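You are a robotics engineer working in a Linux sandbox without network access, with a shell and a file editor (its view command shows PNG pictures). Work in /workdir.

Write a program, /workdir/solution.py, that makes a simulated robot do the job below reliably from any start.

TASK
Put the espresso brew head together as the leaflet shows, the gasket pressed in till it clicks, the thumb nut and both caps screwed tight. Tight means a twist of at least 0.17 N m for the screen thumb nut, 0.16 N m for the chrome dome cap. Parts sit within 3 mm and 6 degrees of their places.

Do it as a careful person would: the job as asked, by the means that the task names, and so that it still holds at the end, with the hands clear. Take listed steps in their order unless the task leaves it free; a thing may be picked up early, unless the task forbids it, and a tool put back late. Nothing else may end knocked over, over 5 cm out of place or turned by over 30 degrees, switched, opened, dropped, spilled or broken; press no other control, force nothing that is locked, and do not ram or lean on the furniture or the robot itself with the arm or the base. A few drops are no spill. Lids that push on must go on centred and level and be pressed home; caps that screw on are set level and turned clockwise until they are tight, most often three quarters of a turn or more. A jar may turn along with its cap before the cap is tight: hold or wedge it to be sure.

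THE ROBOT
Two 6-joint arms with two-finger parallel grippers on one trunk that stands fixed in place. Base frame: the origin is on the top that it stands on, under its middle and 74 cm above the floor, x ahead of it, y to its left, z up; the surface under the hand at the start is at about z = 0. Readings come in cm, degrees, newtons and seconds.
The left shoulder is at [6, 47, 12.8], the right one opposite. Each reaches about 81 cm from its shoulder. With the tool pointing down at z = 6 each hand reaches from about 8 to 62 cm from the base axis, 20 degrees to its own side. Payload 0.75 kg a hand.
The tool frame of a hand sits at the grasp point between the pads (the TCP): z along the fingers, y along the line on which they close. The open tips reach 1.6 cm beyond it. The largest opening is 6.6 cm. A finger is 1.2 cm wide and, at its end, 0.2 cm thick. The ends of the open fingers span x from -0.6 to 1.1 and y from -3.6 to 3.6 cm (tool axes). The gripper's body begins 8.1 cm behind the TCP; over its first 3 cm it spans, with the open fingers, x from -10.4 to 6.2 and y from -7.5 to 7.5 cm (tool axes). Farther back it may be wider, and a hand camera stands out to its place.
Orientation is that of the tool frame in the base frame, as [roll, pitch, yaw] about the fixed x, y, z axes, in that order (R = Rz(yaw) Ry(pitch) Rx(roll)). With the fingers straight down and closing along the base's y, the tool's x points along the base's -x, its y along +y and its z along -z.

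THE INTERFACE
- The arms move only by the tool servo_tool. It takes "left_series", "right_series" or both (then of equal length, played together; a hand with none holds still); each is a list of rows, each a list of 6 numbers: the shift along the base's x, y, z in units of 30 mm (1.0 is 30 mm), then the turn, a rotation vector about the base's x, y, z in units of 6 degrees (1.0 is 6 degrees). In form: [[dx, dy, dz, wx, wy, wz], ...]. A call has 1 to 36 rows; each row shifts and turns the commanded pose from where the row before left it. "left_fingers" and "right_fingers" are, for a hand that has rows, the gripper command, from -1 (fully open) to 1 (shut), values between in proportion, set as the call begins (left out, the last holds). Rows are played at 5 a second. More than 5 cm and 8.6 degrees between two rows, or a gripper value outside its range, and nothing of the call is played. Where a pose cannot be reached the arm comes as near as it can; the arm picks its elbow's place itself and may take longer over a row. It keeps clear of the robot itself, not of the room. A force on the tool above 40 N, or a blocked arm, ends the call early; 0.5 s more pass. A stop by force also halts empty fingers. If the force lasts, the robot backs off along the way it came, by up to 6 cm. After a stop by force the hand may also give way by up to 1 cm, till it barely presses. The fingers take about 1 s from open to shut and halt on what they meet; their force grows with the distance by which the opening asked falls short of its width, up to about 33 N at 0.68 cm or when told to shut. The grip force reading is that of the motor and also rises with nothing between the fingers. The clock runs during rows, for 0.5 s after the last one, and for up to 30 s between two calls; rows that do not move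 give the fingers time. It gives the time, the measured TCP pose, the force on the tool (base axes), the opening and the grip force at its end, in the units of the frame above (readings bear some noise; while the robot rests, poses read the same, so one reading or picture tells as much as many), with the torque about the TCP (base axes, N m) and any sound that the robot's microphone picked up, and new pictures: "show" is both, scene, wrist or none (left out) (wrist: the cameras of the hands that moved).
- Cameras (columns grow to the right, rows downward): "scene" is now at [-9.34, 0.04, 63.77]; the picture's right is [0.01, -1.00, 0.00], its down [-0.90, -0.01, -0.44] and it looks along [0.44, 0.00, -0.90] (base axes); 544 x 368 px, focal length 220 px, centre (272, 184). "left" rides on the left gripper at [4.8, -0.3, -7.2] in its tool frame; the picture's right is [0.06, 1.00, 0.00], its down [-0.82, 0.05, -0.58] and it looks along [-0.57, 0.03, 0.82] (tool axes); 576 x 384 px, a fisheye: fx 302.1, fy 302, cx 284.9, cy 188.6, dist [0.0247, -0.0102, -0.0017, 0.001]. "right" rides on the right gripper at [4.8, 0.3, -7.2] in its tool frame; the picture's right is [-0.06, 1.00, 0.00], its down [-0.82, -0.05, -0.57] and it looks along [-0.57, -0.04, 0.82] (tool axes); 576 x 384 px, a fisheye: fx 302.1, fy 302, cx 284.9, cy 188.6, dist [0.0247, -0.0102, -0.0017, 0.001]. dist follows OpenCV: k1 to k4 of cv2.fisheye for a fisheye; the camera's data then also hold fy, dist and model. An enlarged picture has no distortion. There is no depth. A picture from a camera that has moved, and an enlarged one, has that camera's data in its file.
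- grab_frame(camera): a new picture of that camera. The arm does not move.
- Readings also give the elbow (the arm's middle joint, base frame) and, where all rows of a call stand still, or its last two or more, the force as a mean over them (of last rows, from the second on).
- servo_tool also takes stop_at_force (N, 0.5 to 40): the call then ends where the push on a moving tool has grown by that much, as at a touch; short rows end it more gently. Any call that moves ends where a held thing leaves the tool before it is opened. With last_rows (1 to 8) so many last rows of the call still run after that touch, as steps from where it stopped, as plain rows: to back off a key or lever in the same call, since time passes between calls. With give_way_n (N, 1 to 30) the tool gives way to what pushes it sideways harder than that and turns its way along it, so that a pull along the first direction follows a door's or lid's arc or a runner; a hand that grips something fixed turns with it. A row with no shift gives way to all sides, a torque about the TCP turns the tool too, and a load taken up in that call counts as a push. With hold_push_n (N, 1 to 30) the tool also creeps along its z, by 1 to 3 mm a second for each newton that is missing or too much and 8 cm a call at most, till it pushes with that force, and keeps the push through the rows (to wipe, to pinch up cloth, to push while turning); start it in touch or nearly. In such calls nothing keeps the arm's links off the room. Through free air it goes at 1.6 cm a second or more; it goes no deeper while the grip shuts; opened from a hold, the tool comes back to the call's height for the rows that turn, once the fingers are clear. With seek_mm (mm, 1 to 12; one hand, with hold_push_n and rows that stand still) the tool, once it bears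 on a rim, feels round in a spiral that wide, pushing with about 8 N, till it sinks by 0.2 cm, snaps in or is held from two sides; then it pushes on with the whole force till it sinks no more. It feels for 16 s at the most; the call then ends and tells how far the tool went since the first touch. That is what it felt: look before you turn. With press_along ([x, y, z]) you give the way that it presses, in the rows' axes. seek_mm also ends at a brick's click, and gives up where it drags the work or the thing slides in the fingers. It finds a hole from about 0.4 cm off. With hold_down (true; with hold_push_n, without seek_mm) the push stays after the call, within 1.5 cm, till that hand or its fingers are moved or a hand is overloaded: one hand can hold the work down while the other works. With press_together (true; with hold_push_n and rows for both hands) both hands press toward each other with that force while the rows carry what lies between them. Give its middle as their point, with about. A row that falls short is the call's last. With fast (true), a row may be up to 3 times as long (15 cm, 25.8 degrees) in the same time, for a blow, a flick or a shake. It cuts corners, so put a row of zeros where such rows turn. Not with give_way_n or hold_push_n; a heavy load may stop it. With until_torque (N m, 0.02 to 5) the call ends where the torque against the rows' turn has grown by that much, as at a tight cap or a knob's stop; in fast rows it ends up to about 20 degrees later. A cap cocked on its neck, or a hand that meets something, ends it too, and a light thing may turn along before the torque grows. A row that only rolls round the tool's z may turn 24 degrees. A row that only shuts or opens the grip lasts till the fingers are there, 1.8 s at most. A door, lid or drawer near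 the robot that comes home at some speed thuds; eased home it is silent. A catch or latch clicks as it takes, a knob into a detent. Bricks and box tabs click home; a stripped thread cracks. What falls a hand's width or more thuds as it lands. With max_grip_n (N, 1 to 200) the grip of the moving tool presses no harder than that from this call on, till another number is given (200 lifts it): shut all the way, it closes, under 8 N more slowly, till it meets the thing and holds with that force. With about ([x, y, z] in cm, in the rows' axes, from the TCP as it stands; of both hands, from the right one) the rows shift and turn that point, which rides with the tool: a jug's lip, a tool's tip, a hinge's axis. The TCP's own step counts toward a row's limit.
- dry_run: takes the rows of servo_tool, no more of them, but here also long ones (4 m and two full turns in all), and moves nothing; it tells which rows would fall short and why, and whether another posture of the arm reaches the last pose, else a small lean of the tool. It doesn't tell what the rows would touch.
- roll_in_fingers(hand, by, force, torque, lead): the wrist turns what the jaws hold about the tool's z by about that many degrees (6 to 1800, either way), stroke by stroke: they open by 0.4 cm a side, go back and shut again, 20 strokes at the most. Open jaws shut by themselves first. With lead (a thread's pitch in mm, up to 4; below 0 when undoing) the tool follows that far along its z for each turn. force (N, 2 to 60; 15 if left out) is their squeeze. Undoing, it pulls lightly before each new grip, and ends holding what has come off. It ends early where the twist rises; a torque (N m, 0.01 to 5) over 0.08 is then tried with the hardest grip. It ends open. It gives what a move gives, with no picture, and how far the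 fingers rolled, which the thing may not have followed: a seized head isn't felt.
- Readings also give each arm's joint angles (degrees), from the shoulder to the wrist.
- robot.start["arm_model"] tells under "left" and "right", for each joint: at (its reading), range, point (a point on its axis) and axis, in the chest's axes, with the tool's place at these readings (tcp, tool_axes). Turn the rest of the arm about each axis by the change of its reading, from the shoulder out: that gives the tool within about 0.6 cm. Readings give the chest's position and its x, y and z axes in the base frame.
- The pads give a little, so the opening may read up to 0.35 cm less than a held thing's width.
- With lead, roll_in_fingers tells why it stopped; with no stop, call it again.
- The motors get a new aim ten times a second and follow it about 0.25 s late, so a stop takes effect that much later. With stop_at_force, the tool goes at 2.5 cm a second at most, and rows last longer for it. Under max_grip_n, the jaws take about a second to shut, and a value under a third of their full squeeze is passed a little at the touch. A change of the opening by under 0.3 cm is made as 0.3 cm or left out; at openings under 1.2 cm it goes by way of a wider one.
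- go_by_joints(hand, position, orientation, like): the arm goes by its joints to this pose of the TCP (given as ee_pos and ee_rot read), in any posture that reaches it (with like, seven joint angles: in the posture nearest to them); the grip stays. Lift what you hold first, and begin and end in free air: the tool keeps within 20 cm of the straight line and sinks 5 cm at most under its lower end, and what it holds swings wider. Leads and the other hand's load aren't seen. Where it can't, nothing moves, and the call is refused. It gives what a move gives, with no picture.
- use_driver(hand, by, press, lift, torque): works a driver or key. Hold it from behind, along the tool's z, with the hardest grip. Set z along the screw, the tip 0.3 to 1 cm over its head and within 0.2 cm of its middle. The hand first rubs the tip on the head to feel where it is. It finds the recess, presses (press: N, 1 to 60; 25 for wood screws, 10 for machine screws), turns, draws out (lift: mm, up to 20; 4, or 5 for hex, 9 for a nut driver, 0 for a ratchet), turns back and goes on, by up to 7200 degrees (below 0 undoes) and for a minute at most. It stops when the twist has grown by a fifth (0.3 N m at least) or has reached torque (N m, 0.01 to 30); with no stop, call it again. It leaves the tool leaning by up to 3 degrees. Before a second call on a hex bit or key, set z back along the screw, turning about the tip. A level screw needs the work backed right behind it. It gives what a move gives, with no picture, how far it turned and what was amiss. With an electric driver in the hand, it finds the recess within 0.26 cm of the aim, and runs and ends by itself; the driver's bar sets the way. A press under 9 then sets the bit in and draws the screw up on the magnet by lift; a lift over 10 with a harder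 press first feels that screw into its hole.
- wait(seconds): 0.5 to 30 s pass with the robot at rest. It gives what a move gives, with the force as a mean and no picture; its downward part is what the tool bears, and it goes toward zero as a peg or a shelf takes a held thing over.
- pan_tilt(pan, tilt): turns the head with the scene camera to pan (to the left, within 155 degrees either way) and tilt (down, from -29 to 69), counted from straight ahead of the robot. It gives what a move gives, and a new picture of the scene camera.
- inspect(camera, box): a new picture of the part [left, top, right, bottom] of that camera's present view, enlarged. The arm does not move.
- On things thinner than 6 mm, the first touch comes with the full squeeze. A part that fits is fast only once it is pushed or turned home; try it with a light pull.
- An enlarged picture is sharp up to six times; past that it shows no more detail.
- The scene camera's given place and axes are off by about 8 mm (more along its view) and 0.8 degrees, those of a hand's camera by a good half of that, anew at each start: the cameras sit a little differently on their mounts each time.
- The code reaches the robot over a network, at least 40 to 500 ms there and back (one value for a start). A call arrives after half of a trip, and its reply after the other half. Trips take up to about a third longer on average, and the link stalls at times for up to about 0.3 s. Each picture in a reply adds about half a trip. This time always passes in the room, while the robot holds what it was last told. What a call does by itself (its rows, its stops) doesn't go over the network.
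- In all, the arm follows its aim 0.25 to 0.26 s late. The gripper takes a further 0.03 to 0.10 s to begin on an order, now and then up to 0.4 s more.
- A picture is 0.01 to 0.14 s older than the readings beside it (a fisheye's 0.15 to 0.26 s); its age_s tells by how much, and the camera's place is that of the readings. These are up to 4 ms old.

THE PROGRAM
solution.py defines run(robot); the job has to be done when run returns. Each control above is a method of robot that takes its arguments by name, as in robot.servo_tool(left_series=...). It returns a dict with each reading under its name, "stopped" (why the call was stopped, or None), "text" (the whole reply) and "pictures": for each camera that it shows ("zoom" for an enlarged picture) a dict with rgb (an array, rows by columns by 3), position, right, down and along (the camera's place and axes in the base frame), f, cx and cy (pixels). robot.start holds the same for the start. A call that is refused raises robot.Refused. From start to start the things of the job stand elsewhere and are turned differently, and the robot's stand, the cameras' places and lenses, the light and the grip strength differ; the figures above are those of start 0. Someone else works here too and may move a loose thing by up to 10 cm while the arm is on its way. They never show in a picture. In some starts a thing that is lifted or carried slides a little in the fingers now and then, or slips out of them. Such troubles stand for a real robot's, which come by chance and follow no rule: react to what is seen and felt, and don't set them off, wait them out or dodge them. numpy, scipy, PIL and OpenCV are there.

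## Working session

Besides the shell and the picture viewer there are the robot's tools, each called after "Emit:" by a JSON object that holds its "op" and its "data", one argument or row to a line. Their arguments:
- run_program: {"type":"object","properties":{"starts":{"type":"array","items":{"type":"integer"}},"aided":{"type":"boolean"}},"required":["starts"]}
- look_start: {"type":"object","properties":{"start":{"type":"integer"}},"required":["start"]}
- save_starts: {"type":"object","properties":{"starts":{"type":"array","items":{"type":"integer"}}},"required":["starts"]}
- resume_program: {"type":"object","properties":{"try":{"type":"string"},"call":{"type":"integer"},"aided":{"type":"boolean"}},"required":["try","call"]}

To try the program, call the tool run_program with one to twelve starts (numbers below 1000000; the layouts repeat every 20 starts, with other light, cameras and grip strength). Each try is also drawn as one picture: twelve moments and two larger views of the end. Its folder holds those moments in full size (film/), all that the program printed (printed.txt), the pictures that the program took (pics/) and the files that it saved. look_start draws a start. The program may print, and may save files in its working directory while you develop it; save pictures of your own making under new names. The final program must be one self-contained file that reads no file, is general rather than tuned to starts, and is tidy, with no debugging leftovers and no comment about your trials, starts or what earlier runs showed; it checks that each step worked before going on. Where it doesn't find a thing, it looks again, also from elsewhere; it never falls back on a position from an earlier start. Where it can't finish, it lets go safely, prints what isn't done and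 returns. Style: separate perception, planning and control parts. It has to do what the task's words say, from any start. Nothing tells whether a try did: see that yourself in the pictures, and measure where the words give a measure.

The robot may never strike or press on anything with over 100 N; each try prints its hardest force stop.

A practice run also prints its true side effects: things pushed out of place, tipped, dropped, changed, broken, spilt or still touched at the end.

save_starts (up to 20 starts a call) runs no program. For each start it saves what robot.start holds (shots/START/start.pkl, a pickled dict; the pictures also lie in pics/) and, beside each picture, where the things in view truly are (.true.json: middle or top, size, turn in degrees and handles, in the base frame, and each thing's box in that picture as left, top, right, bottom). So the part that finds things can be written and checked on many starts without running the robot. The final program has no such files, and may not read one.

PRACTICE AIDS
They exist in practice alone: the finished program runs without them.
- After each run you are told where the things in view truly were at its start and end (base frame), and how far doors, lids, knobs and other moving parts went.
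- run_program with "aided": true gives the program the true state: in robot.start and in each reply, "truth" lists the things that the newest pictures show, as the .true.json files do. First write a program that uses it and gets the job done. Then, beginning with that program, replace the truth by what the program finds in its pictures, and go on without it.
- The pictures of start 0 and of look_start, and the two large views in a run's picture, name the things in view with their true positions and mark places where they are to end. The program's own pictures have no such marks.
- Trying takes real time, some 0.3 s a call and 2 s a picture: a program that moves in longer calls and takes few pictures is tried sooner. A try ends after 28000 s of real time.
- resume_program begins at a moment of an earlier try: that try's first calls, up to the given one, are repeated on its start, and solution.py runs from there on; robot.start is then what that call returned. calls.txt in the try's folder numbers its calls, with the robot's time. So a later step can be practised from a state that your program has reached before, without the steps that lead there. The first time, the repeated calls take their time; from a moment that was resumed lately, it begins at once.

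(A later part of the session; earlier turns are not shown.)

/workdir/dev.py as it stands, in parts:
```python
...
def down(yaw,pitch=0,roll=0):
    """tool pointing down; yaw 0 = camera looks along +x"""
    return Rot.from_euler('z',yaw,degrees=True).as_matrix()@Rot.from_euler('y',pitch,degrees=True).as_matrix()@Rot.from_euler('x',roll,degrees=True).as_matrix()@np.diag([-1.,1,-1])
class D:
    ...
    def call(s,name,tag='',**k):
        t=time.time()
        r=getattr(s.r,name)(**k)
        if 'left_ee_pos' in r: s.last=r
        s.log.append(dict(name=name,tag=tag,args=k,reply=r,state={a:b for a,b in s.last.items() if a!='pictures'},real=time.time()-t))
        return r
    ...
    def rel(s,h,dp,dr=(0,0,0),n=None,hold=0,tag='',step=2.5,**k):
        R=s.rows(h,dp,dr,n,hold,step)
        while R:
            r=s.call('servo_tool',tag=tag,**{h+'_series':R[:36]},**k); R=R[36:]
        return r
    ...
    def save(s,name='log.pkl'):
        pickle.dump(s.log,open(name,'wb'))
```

View /workdir/tmp/a.png

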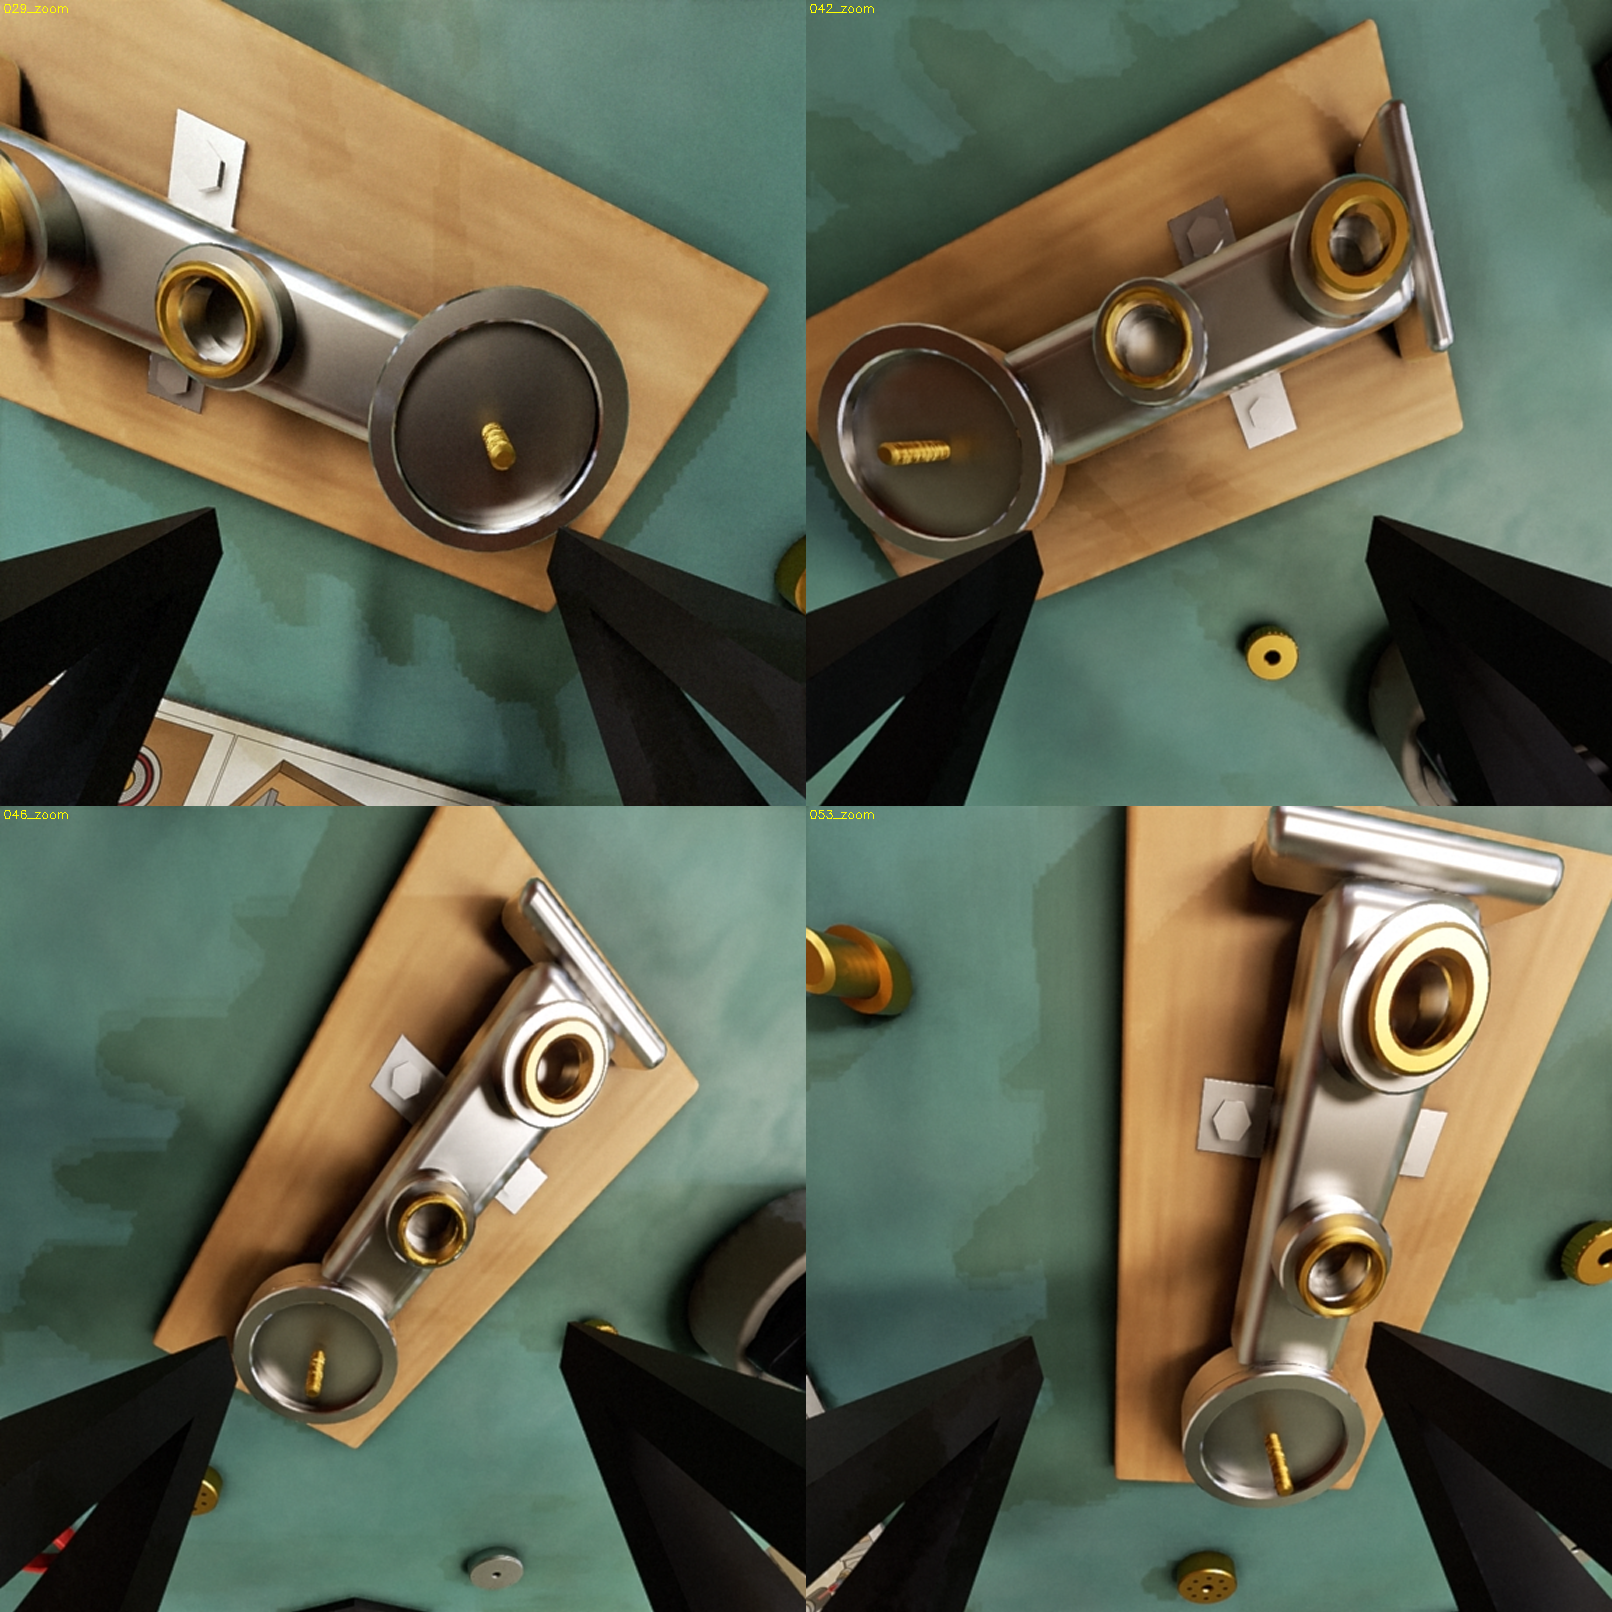

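```bash
cd /workdir; cat > vis.py <<'EOF'
import numpy as np, cv2, pickle, json
from scipy.spatial.transform import Rotation as Rot
def rpy(r): return Rot.from_euler('xyz',r,degrees=True).as_matrix()
def pose(R,p):
    T=np.eye(4); T[:3,:3]=R; T[:3,3]=p; return T
def tf(T,X): return np.asarray(X)@T[:3,:3].T+T[:3,3]
inv=np.linalg.inv
def ortho(R):
    u,_,v=np.linalg.svd(R); return u@v
def rz(a): return Rot.from_euler('z',a,degrees=True).as_matrix()
def rv(v): return Rot.from_rotvec(v,degrees=True).as_matrix()
def vr(R): return Rot.from_matrix(R).as_rotvec(degrees=True)
class View:
    def __init__(s,pic):
        s.rgb=np.ascontiguousarray(pic['rgb']); s.img=cv2.GaussianBlur(s.rgb.astype(np.float32),(0,0),0.7)
        s.f=pic['f']; s.c=np.array([pic['cx'],pic['cy']])-0.5
        s.T=pose(ortho(np.array([pic['right'],pic['down'],pic['along']]).T),pic['position'])
        s.h,s.w=s.rgb.shape[:2]
    def pix(s,Y): return Y[...,:2]/np.maximum(Y[...,2:],0.05)*s.f+s.c
    def sample(s,uv,img=None):
        uv=uv.astype(np.float32)
        return cv2.remap(s.img if img is None else img,uv[...,0],uv[...,1],cv2.INTER_LINEAR,borderMode=cv2.BORDER_REPLICATE)
    def inside(s,uv,m=2): return (uv[...,0]>m)&(uv[...,0]<s.w-1-m)&(uv[...,1]>m)&(uv[...,1]<s.h-1-m)
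def board_edges(cam,hb=1.4,e=0.05,n=40):
    X=[];N=[]
    for ax,half,other in((0,12,6.5),(1,6.5,12)):
        for sg in(-1,1):
            t=np.linspace(-other+0.5,other-0.5,n)
            P=np.zeros((n,3)); P[:,ax]=sg*(half-e); P[:,1-ax]=t
            P[:,2]=e if sg*cam[ax]>half else hb-e
            d=np.zeros((n,3)); d[:,1-ax]=1; o=np.zeros((n,3)); o[:,ax]=sg
            X.append(P);N.append(np.stack([d,o],1))
    return np.vstack(X),np.vstack(N)
def normals(v,T,X,D):
    u=v.pix(tf(T,X)); t=v.pix(tf(T,X+0.01*D[:,0]))-u; o=v.pix(tf(T,X+0.01*D[:,1]))-u
    n=np.stack([t[:,1],-t[:,0]],1); n/=np.linalg.norm(n,axis=1,keepdims=True)+1e-12
    n*=np.sign((n*o).sum(1))[:,None]
    return u,n
def wood_edge(v,u,n,w):
    s=np.arange(-w-5,w+6)
    uv=u[:,None]+s[None,:,None]*n[:,None]
    P=v.sample(uv)
    ch=(P[...,0]-P[...,1])/(P[...,0]+P[...,1]+20)
    ok=v.inside(uv)&(P.max(-1)>25)
    wood=(ch>0.05)&ok; teal=(ch<-0.04)&ok
    sc=np.where(wood[:,0:-10]&wood[:,2:-8]&teal[:,8:-2]&teal[:,10:],ch[:,4:-6]-ch[:,6:-4],0)
    sc=sc*np.exp(-0.5*(s[5:-5]/(w*0.8))**2)
    k=sc.argmax(1); good=sc.max(1)>0.02
    d=P[...,0]-P[...,1]; i=np.arange(len(u))[:,None]; seg=d[i,k[:,None]+np.arange(2,9)]
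    fr=np.clip((seg-seg[:,-1:])/(seg[:,:1]-seg[:,-1:]+1e-6),0,1)
    return s[5:-5][k]-3.5+fr.sum(1),good
def solve(v,T,X,n,target,sig,prior=None,it=4):
    for _ in range(it):
        Y=tf(T,X); r=((v.pix(Y)-target)*n).sum(1)
        g=np.c_[n*v.f/Y[:,2:],-(n*Y[:,:2]).sum(1)*v.f/Y[:,2]**2]
        J=np.c_[g,np.cross(Y,g)]
        w=1/(1+(r/sig)**2)/sig**2
        H=(J*w[:,None]).T@J+np.diag([1,1,1,100,100,100])*0.05; b=(J*w[:,None]).T@r
        d=-np.linalg.solve(H,b)
        T=pose(Rot.from_rotvec(d[3:]).as_matrix(),d[:3])@T
    return T,r,H
def fit_board(v,T,hb=1.4,ws=(70,50,30,15,8,4,3)):
    for w in ws:
        X,D=board_edges(inv(T)[:3,3],hb)
        m=tf(T,X)[:,2]>2; X,D=X[m],D[m]
        u,n=normals(v,T,X,D); off,ok=wood_edge(v,u,n,w)
        T,r,H=solve(v,T,X[ok],n[ok],(u+off[:,None]*n)[ok],max(w/5,0.7))
    return T,r,H
def circle(x,r,z,n=90):
    a=np.arange(n)*2*np.pi/n; c,s=np.cos(a),np.sin(a)
    return np.c_[x+r*c,r*s,np.full(n,z)],np.stack([np.c_[-s,c,0*a],np.c_[c,s,0*a]],1)
def load(run):
    L=pickle.load(open(run+'/log.pkl','rb')); return L
def truth(start): return json.load(open(f'/workdir/shots/{start%20}/pics/000_scene.true.json'))['things']
def body_truth(start):
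    t=truth(start)[0]; return pose(rz(t['yaw']),t['centre'][:2]+[0])
EOF
cat > t1.py <<'EOF'
from vis import *
np.set_printoptions(precision=2,suppress=True,linewidth=200)
out=[]
for st in (0,2):
    L=load(f'runs/006_start{st}'); B=body_truth(st)
    for l in L:
        if l['name']!='inspect': continue
        v=View(l['reply']['pictures']['zoom']); h=l['tag']
        T,r,H=fit_board(v,inv(v.T)@B)
        C=B@inv(T); sd=np.sqrt(np.diag(inv(H)))
        tool=pose(rpy(l['state'][h+'_ee_rot']),l['state'][h+'_ee_pos'])
        tt=C@inv(v.T)@tool
        good=len(r)>40 and np.median(abs(r))<0.5 and sd[3:].max()<0.006
        if good:
            print(st,h,len(r),'%.2f'%np.median(abs(r)),'dcam',C[:3,3]-v.T[:3,3],'drot',vr(C[:3,:3]@v.T[:3,:3].T),'dtcp',tt[:3,3]-tool[:3,3],np.array(l['state'][h+'_joint angles'])[[0,1,3,4,5,6]].round(0))
            out.append((st,h,l['reply']['pictures']['zoom'],T,l['state']))
pickle.dump(out,open('tmp/fits.pkl','wb')); print(v.f,v.c)
EOF
python3 t1.py
```

```text
0 left 128 0.29 dcam [-0.17  0.7  -1.22] drot [-3.39  3.93  2.89] dtcp [-0.56  0.08 -0.83] [ 72.  18.  68.  -5.  98. -78.]
0 left 99 0.13 dcam [-2.24  1.63 -2.44] drot [-3.75 -1.66  3.64] dtcp [-1.9   0.96 -2.4 ] [ 84.  17.  81. -13.  90. -65.]
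0 left 137 0.23 dcam [ 0.33  0.51 -0.97] drot [-2.11  3.97  1.63] dtcp [-0.17  0.22 -0.93] [ 77.  47.  24. -11. 125. -19.]
0 left 88 0.16 dcam [-0.36  0.53 -0.85] drot [-3.03  3.99  4.07] dtcp [-0.61  0.17 -0.69] [ 72.  24.  75.  -6.  87. -18.]
0 left 132 0.14 dcam [-0.18  0.1  -0.58] drot [-2.68  5.38  4.11] dtcp [-0.49  0.02 -0.67] [73.  8. 91. -5. 76. 14.]
0 left 123 0.21 dcam [-0.17  0.39 -0.58] drot [-3.01  4.36  3.65] dtcp [-0.57  0.12 -0.59] [68. 29. 64. -1. 96.  8.]
0 left 137 0.25 dcam [-0.05  0.21 -0.43] drot [-3.27  5.03  3.31] dtcp [-0.56  0.07 -0.73] [69. 19. 71. -5. 90. 39.]
0 left 104 0.18 dcam [-0.27  0.06 -0.35] drot [-3.45  4.42  4.61] dtcp [-0.64 -0.02 -0.55] [65. 16. 88. -1. 75. 35.]
0 left 96 0.11 dcam [-0.13 -0.06 -0.18] drot [-3.62  4.39  4.85] dtcp [-0.69 -0.13 -0.53] [64. 13. 93.  0. 73. 64.]
0 left 123 0.24 dcam [-0.13  0.09 -0.22] drot [-3.74  4.62  3.54] dtcp [-0.72 -0.08 -0.62] [65. 17. 75. -2. 86. 65.]
0 left 126 0.22 dcam [0.13 0.08 0.12] drot [-4.08  4.14  4.69] dtcp [-0.63 -0.4  -0.13] [56. 13. 87. 15. 88. 84.]
0 left 137 0.17 dcam [0.03 0.17 0.03] drot [-4.6  4.1  4.1] dtcp [-0.66 -0.35 -0.22] [54.  7. 87. 15. 86. 84.]
0 right 94 0.18 dcam [ 0.83 -0.64 -0.6 ] drot [-0.17 -0.76 -2.03] dtcp [ 1.   -0.59 -0.64] [ 86.  46.  38. -14. 102. -67.]
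0 right 80 0.06 dcam [ 0.69 -0.61 -0.64] drot [-0.47 -1.03 -2.  ] dtcp [ 0.89 -0.59 -0.7 ] [ 83.  42.  44. -10. 100. -69.]
0 right 93 0.26 dcam [ 0.06 -0.71 -0.84] drot [-0.85 -1.28 -2.25] dtcp [ 0.39 -0.72 -0.96] [ 72.  42.  37.   4. 101. -48.]
0 right 102 0.28 dcam [ 0.1  -0.9  -1.14] drot [-0.9  -0.79 -2.28] dtcp [ 0.37 -0.93 -1.24] [ 74.  52.  15.   1. 114. -46.]
0 right 128 0.23 dcam [-0.03 -0.54 -0.68] drot [-1.5  -1.45 -1.87] dtcp [ 0.29 -0.73 -0.79] [ 70.  46.  36.   5. 105. -18.]
0 right 93 0.13 dcam [-0.15 -0.42 -0.69] drot [-1.63 -1.48 -1.88] dtcp [ 0.2  -0.62 -0.83] [ 69.  38.  52.   5.  88. -21.]
0 right 100 0.07 dcam [ 0.2  -0.04 -0.98] drot [-1.78 -0.31 -2.03] dtcp [ 0.4  -0.35 -1.1 ] [68. 37. 40.  0. 96.  8.]
0 right 89 0.15 dcam [ 0.03 -0.22 -0.93] drot [-1.49 -0.36 -1.87] dtcp [ 0.25 -0.47 -1.06] [68. 15. 89.  1. 56.  9.]
2 left 119 0.15 dcam [-0.21  0.45  0.41] drot [-0.88 -1.7   2.16] dtcp [0.13 0.27 0.41] [ 76.  33.  56. -12.  97. -57.]
2 left 99 0.07 dcam [-0.37  0.23  0.11] drot [ 0.28 -1.12  2.78] dtcp [-0.01  0.22  0.07] [ 65.  42.  30.   2. 110. -36.]
2 left 97 0.11 dcam [-0.39  0.46  0.11] drot [-0.21 -1.14  2.07] dtcp [-0.06  0.42  0.12] [ 67.  30.  64.   1.  83. -35.]
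2 right 75 0.05 dcam [-0.1  -0.81 -1.03] drot [ 0.11  2.24 -2.89] dtcp [-0.32 -0.65 -0.91] [ 70.  20.  80. -11.  84. -78.]
2 right 124 0.14 dcam [-0.56 -0.16 -0.67] drot [-0.21  1.92 -2.11] dtcp [-0.61 -0.08 -0.6 ] [ 57.  21.  68.   5.  89. -63.]
2 right 117 0.31 dcam [ 0.1  -0.75 -0.99] drot [ 0.06  2.16 -2.09] dtcp [-0.12 -0.7  -0.95] [ 72.  37.  44. -14. 108. -52.]
2 right 106 0.17 dcam [ 0.17 -0.65 -0.71] drot [ 0.02  2.32 -1.96] dtcp [-0.1  -0.63 -0.69] [ 65.  44.  39.  -5. 117. -26.]
2 right 105 0.17 dcam [ 0.2  -0.55 -0.73] drot [ 0.14  2.76 -2.27] dtcp [-0.07 -0.53 -0.72] [ 64.  39.  51.  -5. 102. -27.]
2 right 132 0.24 dcam [ 0.22 -0.39 -0.65] drot [-0.31  2.36 -1.47] dtcp [-0.03 -0.48 -0.75] [ 60.  42.  30.  -1. 117.  -1.]
2 right 136 0.13 dcam [-0.01  0.01 -0.57] drot [-0.14  2.6  -2.62] dtcp [-0.12 -0.13 -0.69] [59. 17. 83.  2. 76. -2.]
2 right 126 0.24 dcam [ 0.19 -0.34 -0.53] drot [-0.55  2.19 -0.83] dtcp [-0.09 -0.45 -0.63] [ 52.  52.  14.  11. 124.  21.]
2 right 113 0.14 dcam [ 0.2  -0.27 -0.6 ] drot [-0.01  2.57 -2.39] dtcp [-0.09 -0.41 -0.75] [60. 25. 69. -2. 95. 21.]
2 right 102 0.18 dcam [ 0.5  -0.4  -0.57] drot [ 0.13  3.01 -2.34] dtcp [ 0.09 -0.56 -0.8 ] [58. 24. 65. -2. 96. 49.]
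2 right 106 0.09 dcam [ 0.18 -0.02 -0.4 ] drot [-0.17  2.55 -1.99] dtcp [-0.17 -0.14 -0.53] [49. 25. 69. 11. 93. 41.]
2 right 107 0.21 dcam [ 0.44 -0.32 -0.53] drot [ 0.31  3.01 -2.45] dtcp [-0.03 -0.45 -0.73] [55. 12. 85.  4. 81. 77.]
343.7 [280.8 425.3]
```

```bash
cd /workdir; cat > t2.py <<'EOF'
from vis import *
F=pickle.load(open('tmp/fits.pkl','rb'))
V=[(View(p),T) for st,h,p,T,s in F]
for hb in (1.0,1.2,1.4,1.6,1.8):
    print(hb,np.mean([np.mean(np.minimum(fit_board(v,T,hb,(8,4,3))[1]**2,1)) for v,T in V]))
def hough(x0,rs,zs):
    A=np.zeros((len(zs),len(rs)));N=A.copy()
    a=np.arange(48)*2*np.pi/48
    for v,T in V:
        X=np.stack(np.broadcast_arrays(x0+rs[None,:,None]*np.cos(a),rs[None,:,None]*np.sin(a),zs[:,None,None]),-1)
        uv=v.pix(tf(T,X)); t=np.roll(uv,-1,2)-np.roll(uv,1,2); n=np.stack([t[...,1],-t[...,0]],-1); n/=np.linalg.norm(n,axis=-1,keepdims=True)
        sh=uv.shape[:-1]
        g=np.linalg.norm(v.sample((uv+0.7*n).reshape(len(zs),-1,2))-v.sample((uv-0.7*n).reshape(len(zs),-1,2)),axis=-1).reshape(sh)
        ok=v.inside(uv); A+=(np.minimum(g,40)*ok).sum(2); N+=ok.sum(2)
    return A/np.maximum(N,1)
def best(xs,rs,zs):
    H=np.array([hough(x,rs,zs) for x in xs]); i=np.unravel_index(H.argmax(),H.shape); print('best',xs[i[0]],rs[i[2]],zs[i[1]],H.max()); return xs[i[0]]
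xb=best(np.arange(-5.8,-5.2,0.05),np.arange(2.6,3.9,0.04),np.arange(5,7.5,0.1))
x1=best(np.arange(1.8,2.4,0.05),np.arange(0.8,1.8,0.04),np.arange(6,8,0.1))
x2=best(np.arange(7.2,7.9,0.05),np.arange(0.7,1.8,0.04),np.arange(7,8.6,0.1))
ims=[]
for x,rm in((xb,4),(x1,2),(x2,2)):
    rs=np.arange(0.1,rm,0.02); zs=np.arange(9,3.5,-0.02)
    H=hough(x,rs,zs); im=cv2.applyColorMap(np.clip((H-5)/(H.max()-5)*255,0,255).astype(np.uint8),cv2.COLORMAP_INFERNO); im=cv2.resize(im,None,fx=3,fy=3)
    for z in np.arange(4,9,0.5): y=int((9-z)*150); cv2.line(im,(0,y),(8,y),(255,255,255)); cv2.putText(im,'%.1f'%z,(10,y+4),0,0.4,(255,255,255))
    for r in np.arange(0.5,rm,0.5): xx=int((r-0.1)*150); cv2.line(im,(xx,0),(xx,8),(255,255,255)); cv2.putText(im,'%.1f'%r,(xx-8,20),0,0.4,(255,255,255))
    ims.append(im)
    from scipy.ndimage import maximum_filter
    pk=np.argwhere((H==maximum_filter(H,9))&(H>0.55*H.max())); print(x,[(round(rs[j],2),round(zs[i],2),round(H[i,j])) for i,j in pk])
cv2.imwrite('tmp/a.png',np.hstack(ims))
EOF
time python3 t2.py | sed 's/np.float64//g'
```

```text
1.0 0.09338781390685226
1.2 0.09382863451684971
1.4 0.09313682361085897
1.6 0.09270434598332922
1.8 0.09278430799137836
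best -5.500000000000001 3.560000000000001 5.399999999999999 28.240249428848063
best 2.2500000000000004 1.0000000000000002 6.899999999999997 30.606257956368584
best 7.899999999999998 1.1400000000000003 7.199999999999999 31.882515457124548
-5.500000000000001 [((0.22), (7.7), 21), ((0.32), (7.5), 21), ((0.32), (7.32), 21), ((0.14), (7.08), 19), ((0.32), (7.08), 22), ((0.1), (6.76), 20), ((0.3), (6.58), 21), ((0.12), (6.18), 21), ((0.14), (6.06), 21), ((0.32), (6.04), 22), ((0.1), (5.8), 21), ((0.32), (5.6), 23), ((0.12), (5.46), 21), ((3.52), (5.46), 28), ((2.86), (5.36), 27), ((3.58), (5.36), 28), ((0.14), (5.22), 21), ((0.32), (4.98), 25), ((0.26), (4.78), 25), ((3.08), (4.36), 17), ((3.26), (4.3), 17), ((3.18), (4.02), 16)]
2.2500000000000004 [((1.06), (7.12), 30), ((0.98), (6.94), 31), ((1.16), (6.9), 31), ((1.56), (6.14), 27), ((1.56), (5.76), 25), ((1.46), (5.12), 22), ((1.62), (5.1), 23), ((1.0), (4.6), 22), ((1.44), (4.58), 22), ((1.4), (4.44), 22), ((1.54), (4.36), 21), ((1.84), (4.2), 20), ((1.46), (4.1), 21), ((1.46), (3.96), 21), ((1.72), (3.94), 20), ((1.16), (3.92), 20), ((1.24), (3.54), 20)]
7.899999999999998 [((1.14), (7.16), 32), ((0.76), (7.14), 31), ((0.96), (6.86), 26), ((1.2), (6.42), 24), ((1.54), (6.4), 30), ((1.18), (6.3), 24), ((0.82), (6.24), 23), ((0.9), (6.02), 23), ((1.04), (5.72), 24), ((1.22), (5.64), 23), ((0.52), (5.62), 18), ((0.62), (5.6), 18), ((0.1), (5.56), 19), ((0.6), (5.42), 18), ((1.18), (5.42), 23), ((1.8), (5.32), 22), ((0.74), (4.98), 20), ((1.88), (4.88), 22), ((0.8), (4.76), 20), ((1.54), (4.7), 21), ((1.86), (4.68), 22), ((0.32), (4.6), 20), ((0.36), (4.36), 21), ((0.44), (3.94), 20), ((0.1), (3.86), 18), ((1.36), (3.58), 19), ((0.26), (3.54), 19)]
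real	0m35.489s
user	0m33.620s
sys	0m2.800s
```

View /workdir/tmp/a.png

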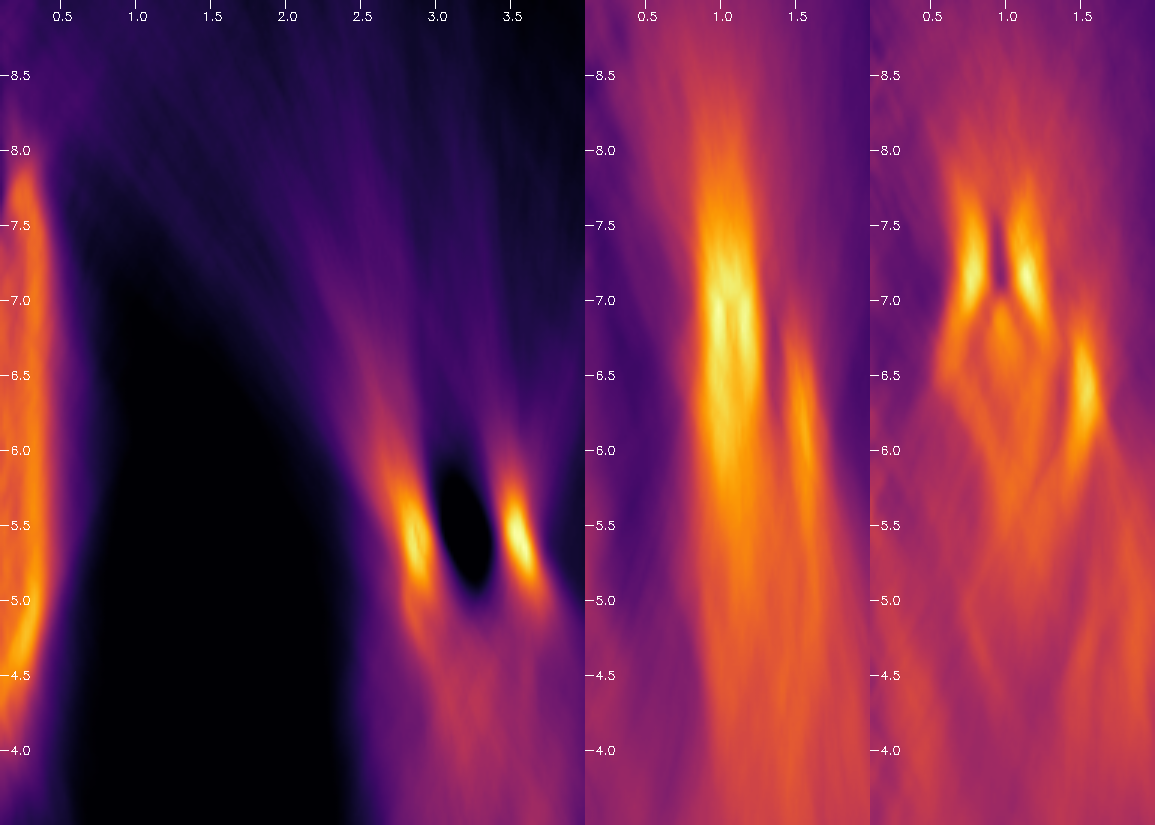

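```bash
cd /workdir; cat > kin.py <<'EOF'
from vis import *
J=[0,1,3,4,5,6]
class Kin:
    def __init__(s,start,h):
        m=start['arm_model'][h]; ch=np.array(start['chest position'])
        s.at=np.array(m['at'])[J]; s.pt=np.array(m['point'])[J]+ch; s.ax=np.array(m['axis'])[J]; s.ax/=np.linalg.norm(s.ax,axis=1,keepdims=True)
        s.T0=pose(ortho(np.array(m['tool_axes']).T),np.array(m['tcp'])+ch)
    def fk(s,q):
        T=np.eye(4); P=[];A=[]
        for a,p,d in zip(s.ax,s.pt,np.asarray(q)-s.at):
            P.append(tf(T,p));A.append(T[:3,:3]@a)
            R=rv(a*d); T=T@pose(R,p-R@p)
        return T@s.T0,np.array(P),np.array(A)
def tool(st,h): return pose(rpy(st[h+'_ee_rot']),st[h+'_ee_pos'])
def q_of(st,h): return np.array(st[h+'_joint angles'])[J]
def start_of(n): return pickle.load(open(f'/workdir/shots/{n}/start.pkl','rb'))
EOF
cat > t3.py <<'EOF'
from kin import *
np.set_printoptions(precision=2,suppress=True,linewidth=200)
for st in (0,):
    L=load(f'runs/006_start{st}'); S=start_of(st)
    for l in L[::1]:
        if l['name']!='inspect': continue
        h=l['tag']; K=Kin(S,h); T,P,A=K.fk(q_of(l['state'],h)); Tr=tool(l['state'],h)
        v=View(l['reply']['pictures']['zoom']); M=inv(Tr)@v.T
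        print(h,T[:3,3]-Tr[:3,3],vr(T[:3,:3]@Tr[:3,:3].T),'mount',M[:3,3],vr(M[:3,:3]))
EOF
python3 t3.py | sed -n '1~2p'
```

```text
left [0.04 0.01 0.01] [-0.03 -0.07  0.11] mount [ 4.75 -0.28 -7.16] [-28.12 -26.59  83.55]
left [-0.06 -0.01 -0.  ] [ 0.1   0.08 -0.01] mount [ 4.74 -0.3  -7.19] [-27.99 -26.59  83.56]
left [-0.06 -0.   -0.01] [ 0.03  0.05 -0.09] mount [ 4.74 -0.28 -7.18] [-28.01 -26.58  83.63]
left [-0.04 -0.04  0.04] [-0.1   0.02 -0.01] mount [ 4.75 -0.3  -7.17] [-27.93 -26.48  83.59]
left [0.01 0.02 0.05] [-0.11 -0.03  0.06] mount [ 4.77 -0.29 -7.18] [-27.93 -26.47  83.6 ]
left [-0.03 -0.03 -0.02] [-0.03  0.03 -0.08] mount [ 4.77 -0.27 -7.18] [-27.94 -26.35  83.69]
left [-0.06 -0.01  0.06] [-0.07 -0.05 -0.07] mount [ 4.76 -0.28 -7.18] [-28.02 -26.37  83.69]
right [-0.03  0.05  0.01] [ 0.11  0.02 -0.02] mount [ 4.7   0.31 -7.19] [-26.99 -28.6   90.18]
right [ 0.01 -0.02  0.  ] [-0.09  0.01 -0.01] mount [ 4.71  0.32 -7.18] [-27.   -28.44  90.21]
right [ 0.01  0.02 -0.01] [-0.04  0.01 -0.01] mount [ 4.73  0.33 -7.18] [-27.01 -28.35  90.23]
right [-0.04  0.01 -0.05] [-0.07  0.04  0.03] mount [ 4.75  0.33 -7.16] [-26.89 -28.35  90.27]
right [-0.01  0.01 -0.02] [-0.04 -0.06 -0.07] mount [ 4.81  0.34 -7.36] [-27.27 -28.56  90.2 ]
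right [ 0.01 -0.03  0.02] [ 0.01 -0.07  0.01] mount [ 4.81  0.28 -7.2 ] [-26.8  -28.43  90.23]
right [-0.03  0.    0.02] [-0.02  0.01  0.01] mount [ 4.78  0.29 -7.19] [-26.68 -28.51  90.18]
```

```bash
cd /workdir; cat > t4.py <<'EOF'
from kin import *
for st in range(20):
    B=body_truth(st); s=f'{st:2d} '
    d=lambda p:'%2.0f/%2.0f'%(np.hypot(p[0]-6,p[1]-47),np.hypot(p[0]-6,p[1]+47))
    for x in(-5.5,2.25,7.95): s+=d(tf(B,[x,0,0]))+' '
    s+='| '
    for t in truth(st)[1:10]:
        p=t['centre']; q=tf(inv(B),p); db=np.hypot(max(abs(q[0])-12,0),max(abs(q[1])-6.5,0))
        s+=t['name'].split()[-1][:3]+' '+d(p)+'(%2.0f) '%db
    P=np.array([t['centre'][:2] for t in truth(st)[1:10]]); D=np.linalg.norm(P[:,None]-P[None],axis=2)+np.eye(9)*99
    print(s,'min %.1f'%D.min())
EOF
python3 t4.py
```

```text
 0 39/60 46/53 51/47 | dif 28/77(10) scr 20/75(18) pin 58/50( 7) spr 81/36(23) fil 75/27(18) gas 31/90(22) nut 40/54( 7) cap 76/34(18) cap 63/31(11)  min 6.4
 1 57/44 62/45 66/46 | dif 35/60(13) scr 55/66(15) pin 81/14(23) spr 80/44( 7) fil 59/35( 9) gas 28/81(30) nut 38/69(18) cap 73/24(13) cap 75/32( 8)  min 10.6
 2 55/53 58/46 61/40 | dif 37/57(18) scr 33/72(15) pin 89/16(23) spr 73/23(14) fil 66/30( 8) gas 32/84(24) nut 27/69(21) cap 78/31( 9) cap 78/16(21)  min 7.2
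 3 52/45 51/51 51/55 | dif 46/79(18) scr 24/79(22) pin 87/46(29) spr 75/45(17) fil 71/55(13) gas 35/81(19) nut 43/71( 9) cap 90/25(31) cap 70/29(11)  min 9.2
 4 57/47 64/41 70/36 | dif 40/78(23) scr 29/73(23) pin 91/44(17) spr 85/40(10) fil 73/22(11) gas 41/63(11) nut 48/47(11) cap 66/51( 5) cap 92/31(18)  min 6.9
 5 55/65 60/58 65/54 | dif 37/83(16) scr 18/83(27) pin 90/35(26) spr 83/13(34) fil 65/35(14) gas 31/70(15) nut 62/83(11) cap 61/42( 9) cap 75/48( 6)  min 7.3
 6 61/52 60/46 59/42 | dif 33/63(19) scr 41/85(27) pin 88/13(24) spr 73/23(12) fil 90/18(25) gas 44/61(10) nut 36/74(21) cap 86/35(20) cap 50/45( 9)  min 5.4
 7 66/45 58/50 53/55 | dif 26/70(21) scr 30/95(37) pin 68/28(13) spr 75/35( 4) fil 57/39(10) gas 30/86(29) nut 35/71(16) cap 80/18(18) cap 45/52( 8)  min 8.6
 8 72/41 66/47 61/52 | dif 40/58(15) scr 42/80(26) pin 90/22(16) spr 61/37(11) fil 79/28( 5) gas 46/65(12) nut 37/58(24) cap 55/44( 9) cap 96/23(22)  min 6.0
 9 50/53 54/57 57/60 | dif 28/69(14) scr 29/75(17) pin 61/44( 5) spr 68/51( 6) fil 87/38(28) gas 46/49( 8) nut 42/77(14) cap 82/29(27) cap 78/48(16)  min 9.0
10 43/58 49/50 54/45 | dif 27/75(11) scr 24/72( 9) pin 84/26(24) spr 75/31(15) fil 68/42( 8) gas 36/94(29) nut 63/59(17) cap 92/38(31) cap 69/25(16)  min 7.7
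11 50/49 53/52 56/55 | dif 25/69(18) scr 31/84(27) pin 62/32(14) spr 95/28(37) fil 69/46( 6) gas 40/63( 7) nut 43/52( 4) cap 69/27(15) cap 81/32(22)  min 11.8
12 50/47 47/54 45/59 | dif 35/73( 9) scr 32/84(19) pin 65/53(14) spr 79/16(22) fil 63/33( 5) gas 21/73(20) nut 57/62( 8) cap 83/31(25) cap 72/44(19)  min 10.1
13 69/40 68/35 67/32 | dif 44/55(17) scr 60/51( 5) pin 93/21(20) spr 75/20(15) fil 81/30( 6) gas 33/71(32) nut 24/71(37) cap 49/48(11) cap 83/23(10)  min 7.1
14 50/50 55/51 59/52 | dif 33/66( 9) scr 30/75(18) pin 90/23(30) spr 69/28(16) fil 70/39( 8) gas 42/71(13) nut 27/86(29) cap 85/35(20) cap 63/31(13)  min 8.5
15 51/51 55/43 59/38 | dif 61/60(10) scr 29/82(23) pin 88/27(22) spr 70/56(17) fil 79/38(18) gas 50/73(17) nut 32/71(12) cap 87/46(29) cap 88/35(25)  min 8.0
16 63/44 57/52 53/57 | dif 47/51( 8) scr 39/63( 6) pin 83/19(20) spr 70/25(14) fil 77/45( 8) gas 27/78(21) nut 33/63(16) cap 79/27(13) cap 88/28(19)  min 8.0
17 44/55 50/54 55/53 | dif 29/65(11) scr 35/71(10) pin 66/37(10) spr 74/35(15) fil 93/13(39) gas 43/90(30) nut 20/74(15) cap 83/42(22) cap 72/42(10)  min 6.5
18 55/60 47/64 42/67 | dif 18/76(21) scr 16/84(22) pin 77/48(16) spr 83/19(32) fil 72/49(11) gas 25/75(12) nut 38/86(11) cap 74/41(15) cap 65/31(25)  min 5.1
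19 55/51 47/56 41/61 | dif 33/77( 9) scr 36/91(23) pin 78/42(16) spr 60/35(15) fil 75/61(17) gas 52/75(16) nut 23/85(20) cap 94/43(32) cap 92/36(31)  min 7.0
```

```bash
cd /workdir; cat >> kin.py <<'EOF'
def jac(K,q):
    T,P,A=K.fk(q)
    return T,np.vstack([np.cross(A,T[:3,3]-P).T*np.pi/180,A.T])
def delta(A,B): return np.r_[B[:3,3]-A[:3,3],vr(B[:3,:3]@A[:3,:3].T)]
def ik(K,T,q):
    q=np.array(q,float)
    for _ in range(30):
        F,Jm=jac(K,q); e=delta(F,T)
        if np.abs(e).max()<1e-4: break
        d=np.linalg.solve(Jm,e); q+=d*min(1,20/np.abs(d).max())
    return q
EOF
cat >> dev.py <<'EOF'
import kin
class D2(D):
    def __init__(s,robot):
        super().__init__(robot)
        s.K={h:kin.Kin(robot.start,h) for h in('left','right')}
        s.cmd={h:kin.tool(robot.start,h) for h in s.K}
    def to(s,h,T,hold=2,step=3.5,n=None,**k):
        e=kin.delta(s.cmd[h],T)
        r=s.rel(h,e[:3],e[3:],hold=hold,step=step,n=n,**k)
        s.cmd[h]=T.copy(); s.log[-1]['cmd']=T.copy(); s.log[-1]['hand']=h
        if 'out of reach' in r['text'] or r['stopped']:
            print('SHORT',[x for x in r['text'].split('\n') if 'reach' in x],r['stopped']); s.cmd[h]=kin.tool(r,h)
        return r
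    def zoom(s,h,X,half,tag=None):
        """zoom on base point X (by readings), half angle in fisheye px"""
        M=kin.inv(kin.tool(s.r.start,h))@kin.View(s.r.start['pictures'][h]).T
        Y=kin.tf(kin.inv(kin.tool(s.last,h)@M),X); r=np.hypot(*Y[:2]); u=Y[:2]/r*np.arctan2(r,Y[2])*302+[285,188.6]
        b=[max(0,u[0]-half),max(0,u[1]-half),min(576,u[0]+half),min(384,u[1]+half)]
        return s.call('inspect',tag=tag or h,camera=h,box=[int(x) for x in b])
EOF
cat > solution.py <<'EOF'
import sys,os
sys.path.insert(0,'/workdir')
from dev import *
from kin import pose,tf,inv,ik,q_of
def run(robot):
    d=D2(robot)
    T={t['name']:t for t in robot.start['truth']}
    c=np.array(T['brew head body']['centre'])*[1,1,0.6]
    rng=np.random.default_rng(1)
    for h,o,sg in(('left','right',1),('right','left',-1)):
        d.to(o,pose(down(0),[25,42*-sg,25]))
        sh=np.array([6,47*sg,12.8])
        n=0
        while n<22:
            p=np.array([rng.uniform(12,42),sg*rng.uniform(-8,36),rng.uniform(13,24) if n%3 else rng.uniform(7,12)])
            dist=np.linalg.norm((c-p)[:2])
            if p[2]<13 and dist<20: continue
            if np.hypot(*p[:2])<20: continue
            az=np.degrees(np.arctan2(*(c-p)[1::-1])) if dist>7 else np.degrees(np.arctan2(*(p-sh)[1::-1]))+rng.uniform(-70,70)
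            if abs(az)>150: continue
            R=down(az+rng.uniform(-15,15),-np.clip(np.degrees(np.arctan2(dist+4.8,p[2]+5))-30,0,30)+rng.uniform(-5,5),rng.uniform(-4,4))
            w=p-20*R[:,2]
            if not 25<np.linalg.norm(w-sh)<58.5: continue
            if np.hypot(*w[:2])<20: continue
            up=d.cmd[h].copy(); 
            if up[2,3]<14: up[2,3]=15; d.to(h,up,hold=0)
            mid=pose(down(np.degrees(np.arctan2(*(p-sh)[1::-1]))),(up[:3,3]+p)/2*[1,1,0]+[0,0,16])
            if np.linalg.norm(kin.delta(up,pose(R,p))[3:])>100: d.to(h,mid,hold=0)
            if p[2]<14: d.to(h,pose(R,[p[0],p[1],15]),hold=0)
            d.to(h,pose(R,p),hold=4)
            try: d.zoom(h,c,np.clip(302*15/np.linalg.norm(c-p+7*R[:,2]),60,170))
            except robot.Refused as e: print(e)
            n+=1
        up=d.cmd[h].copy(); up[2,3]=18; d.to(h,up,hold=0)
        T0=pose(down(-55*sg),[30,5*sg,16]); d.to(h,T0)
        q0=ik(d.K[h],T0,q_of(d.last,h))
        if h=='left':
          for j in range(6):
            for k in (2,4,6,8,7,6,5,4,3,2,1,0,1,2,3,4,5,6):
                q=q0.copy(); q[j]+=k*0.2
                d.to(h,d.K[h].fk(q)[0],hold=2,tag=f'j{j}')
    d.save()
EOF
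```

```text
(no output)
```

Emit:
{"op": "run_program", "data": {
  "starts": [0,14],
  "aided": true
}}

```text
start 0: the program ran to its end; ended at 343 s after 237 calls; force stops 0; side effects: none; picture: runs/007_start0/film.png
truly, at the start (base frame, cm): brew head body middle [20.9, 5.8, 4.1], turned -103.0 degrees; brass diffuser middle [26.0, 27.3, 0.8], turned -55.0 degrees; shower screen middle [1.2, 27.9, 0.6], turned -77.0 degrees; brass valve pin middle [32.6, -4.3, 2.0], turned 72.0 degrees; valve spring middle [36.5, -27.5, 1.2], turned 90.0 degrees; blue jet filter middle [23.2, -25.7, 2.0], turned 155.0 degrees; group gasket middle [35.5, 37.5, 0.8], turned -24.0 degrees; screen thumb nut middle [7.7, 6.9, 0.7], turned 90.0 degrees; chrome dome cap middle [30.9, -24.3, 1.7], turned -39.0 degrees; chrome dome cap middle [11.4, -16.0, 1.7], turned 17.0 degrees; leaflet middle [51.6, 5.0, 13.3], turned -101.0 degrees
truly, at the end (base frame, cm): brew head body middle [20.9, 5.8, 4.1], turned -103.0 degrees; brass diffuser middle [26.0, 27.3, 0.8], turned -55.0 degrees; shower screen middle [1.2, 27.9, 0.6], turned -77.0 degrees; brass valve pin middle [32.6, -4.3, 2.0], turned 72.0 degrees; valve spring middle [36.5, -27.5, 1.2], turned 90.0 degrees; blue jet filter middle [23.2, -25.7, 2.0], turned 155.0 degrees; group gasket middle [35.5, 37.5, 0.8], turned -24.0 degrees; screen thumb nut middle [7.7, 6.9, 0.7], turned 90.0 degrees; chrome dome cap middle [30.9, -24.3, 1.7], turned -39.0 degrees; chrome dome cap middle [11.4, -16.0, 1.7], turned 17.0 degrees; leaflet middle [51.6, 5.0, 13.3], turned -101.0 degrees

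start 14: the program ran to its end; ended at 356 s after 242 calls; force stops 0; side effects: none; picture: runs/007_start14/film.png
truly, at the start (base frame, cm): brew head body middle [28.5, -1.5, 4.1], turned -19.0 degrees; brass diffuser middle [20.3, 17.5, 0.8], turned -2.0 degrees; shower screen middle [26.5, 25.4, 0.6], turned -129.0 degrees; brass valve pin middle [27.9, -40.2, 2.0], turned -171.0 degrees; valve spring middle [15.8, -21.3, 1.2], turned 52.0 degrees; blue jet filter middle [32.3, -17.8, 2.0], turned 111.0 degrees; group gasket middle [35.7, 17.1, 0.8], turned -110.0 degrees; screen thumb nut middle [31.0, 35.6, 0.7], turned 44.0 degrees; chrome dome cap middle [37.9, -32.0, 1.7], turned 7.0 degrees; chrome dome cap middle [9.3, -15.9, 1.7], turned 62.0 degrees; leaflet middle [58.8, -13.0, 13.3], turned -84.0 degrees
truly, at the end (base frame, cm): brew head body middle [28.5, -1.5, 4.1], turned -19.0 degrees; brass diffuser middle [20.3, 17.5, 0.8], turned -2.0 degrees; shower screen middle [26.5, 25.4, 0.6], turned -129.0 degrees; brass valve pin middle [27.9, -40.2, 2.0], turned -171.0 degrees; valve spring middle [15.8, -21.3, 1.2], turned 52.0 degrees; blue jet filter middle [32.3, -17.8, 2.0], turned 111.0 degrees; group gasket middle [35.7, 17.1, 0.8], turned -110.0 degrees; screen thumb nut middle [31.0, 35.6, 0.7], turned 44.0 degrees; chrome dome cap middle [37.9, -32.0, 1.7], turned 7.0 degrees; chrome dome cap middle [9.3, -15.9, 1.7], turned 62.0 degrees; leaflet middle [58.8, -13.0, 13.3], turned -84.0 degrees
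```

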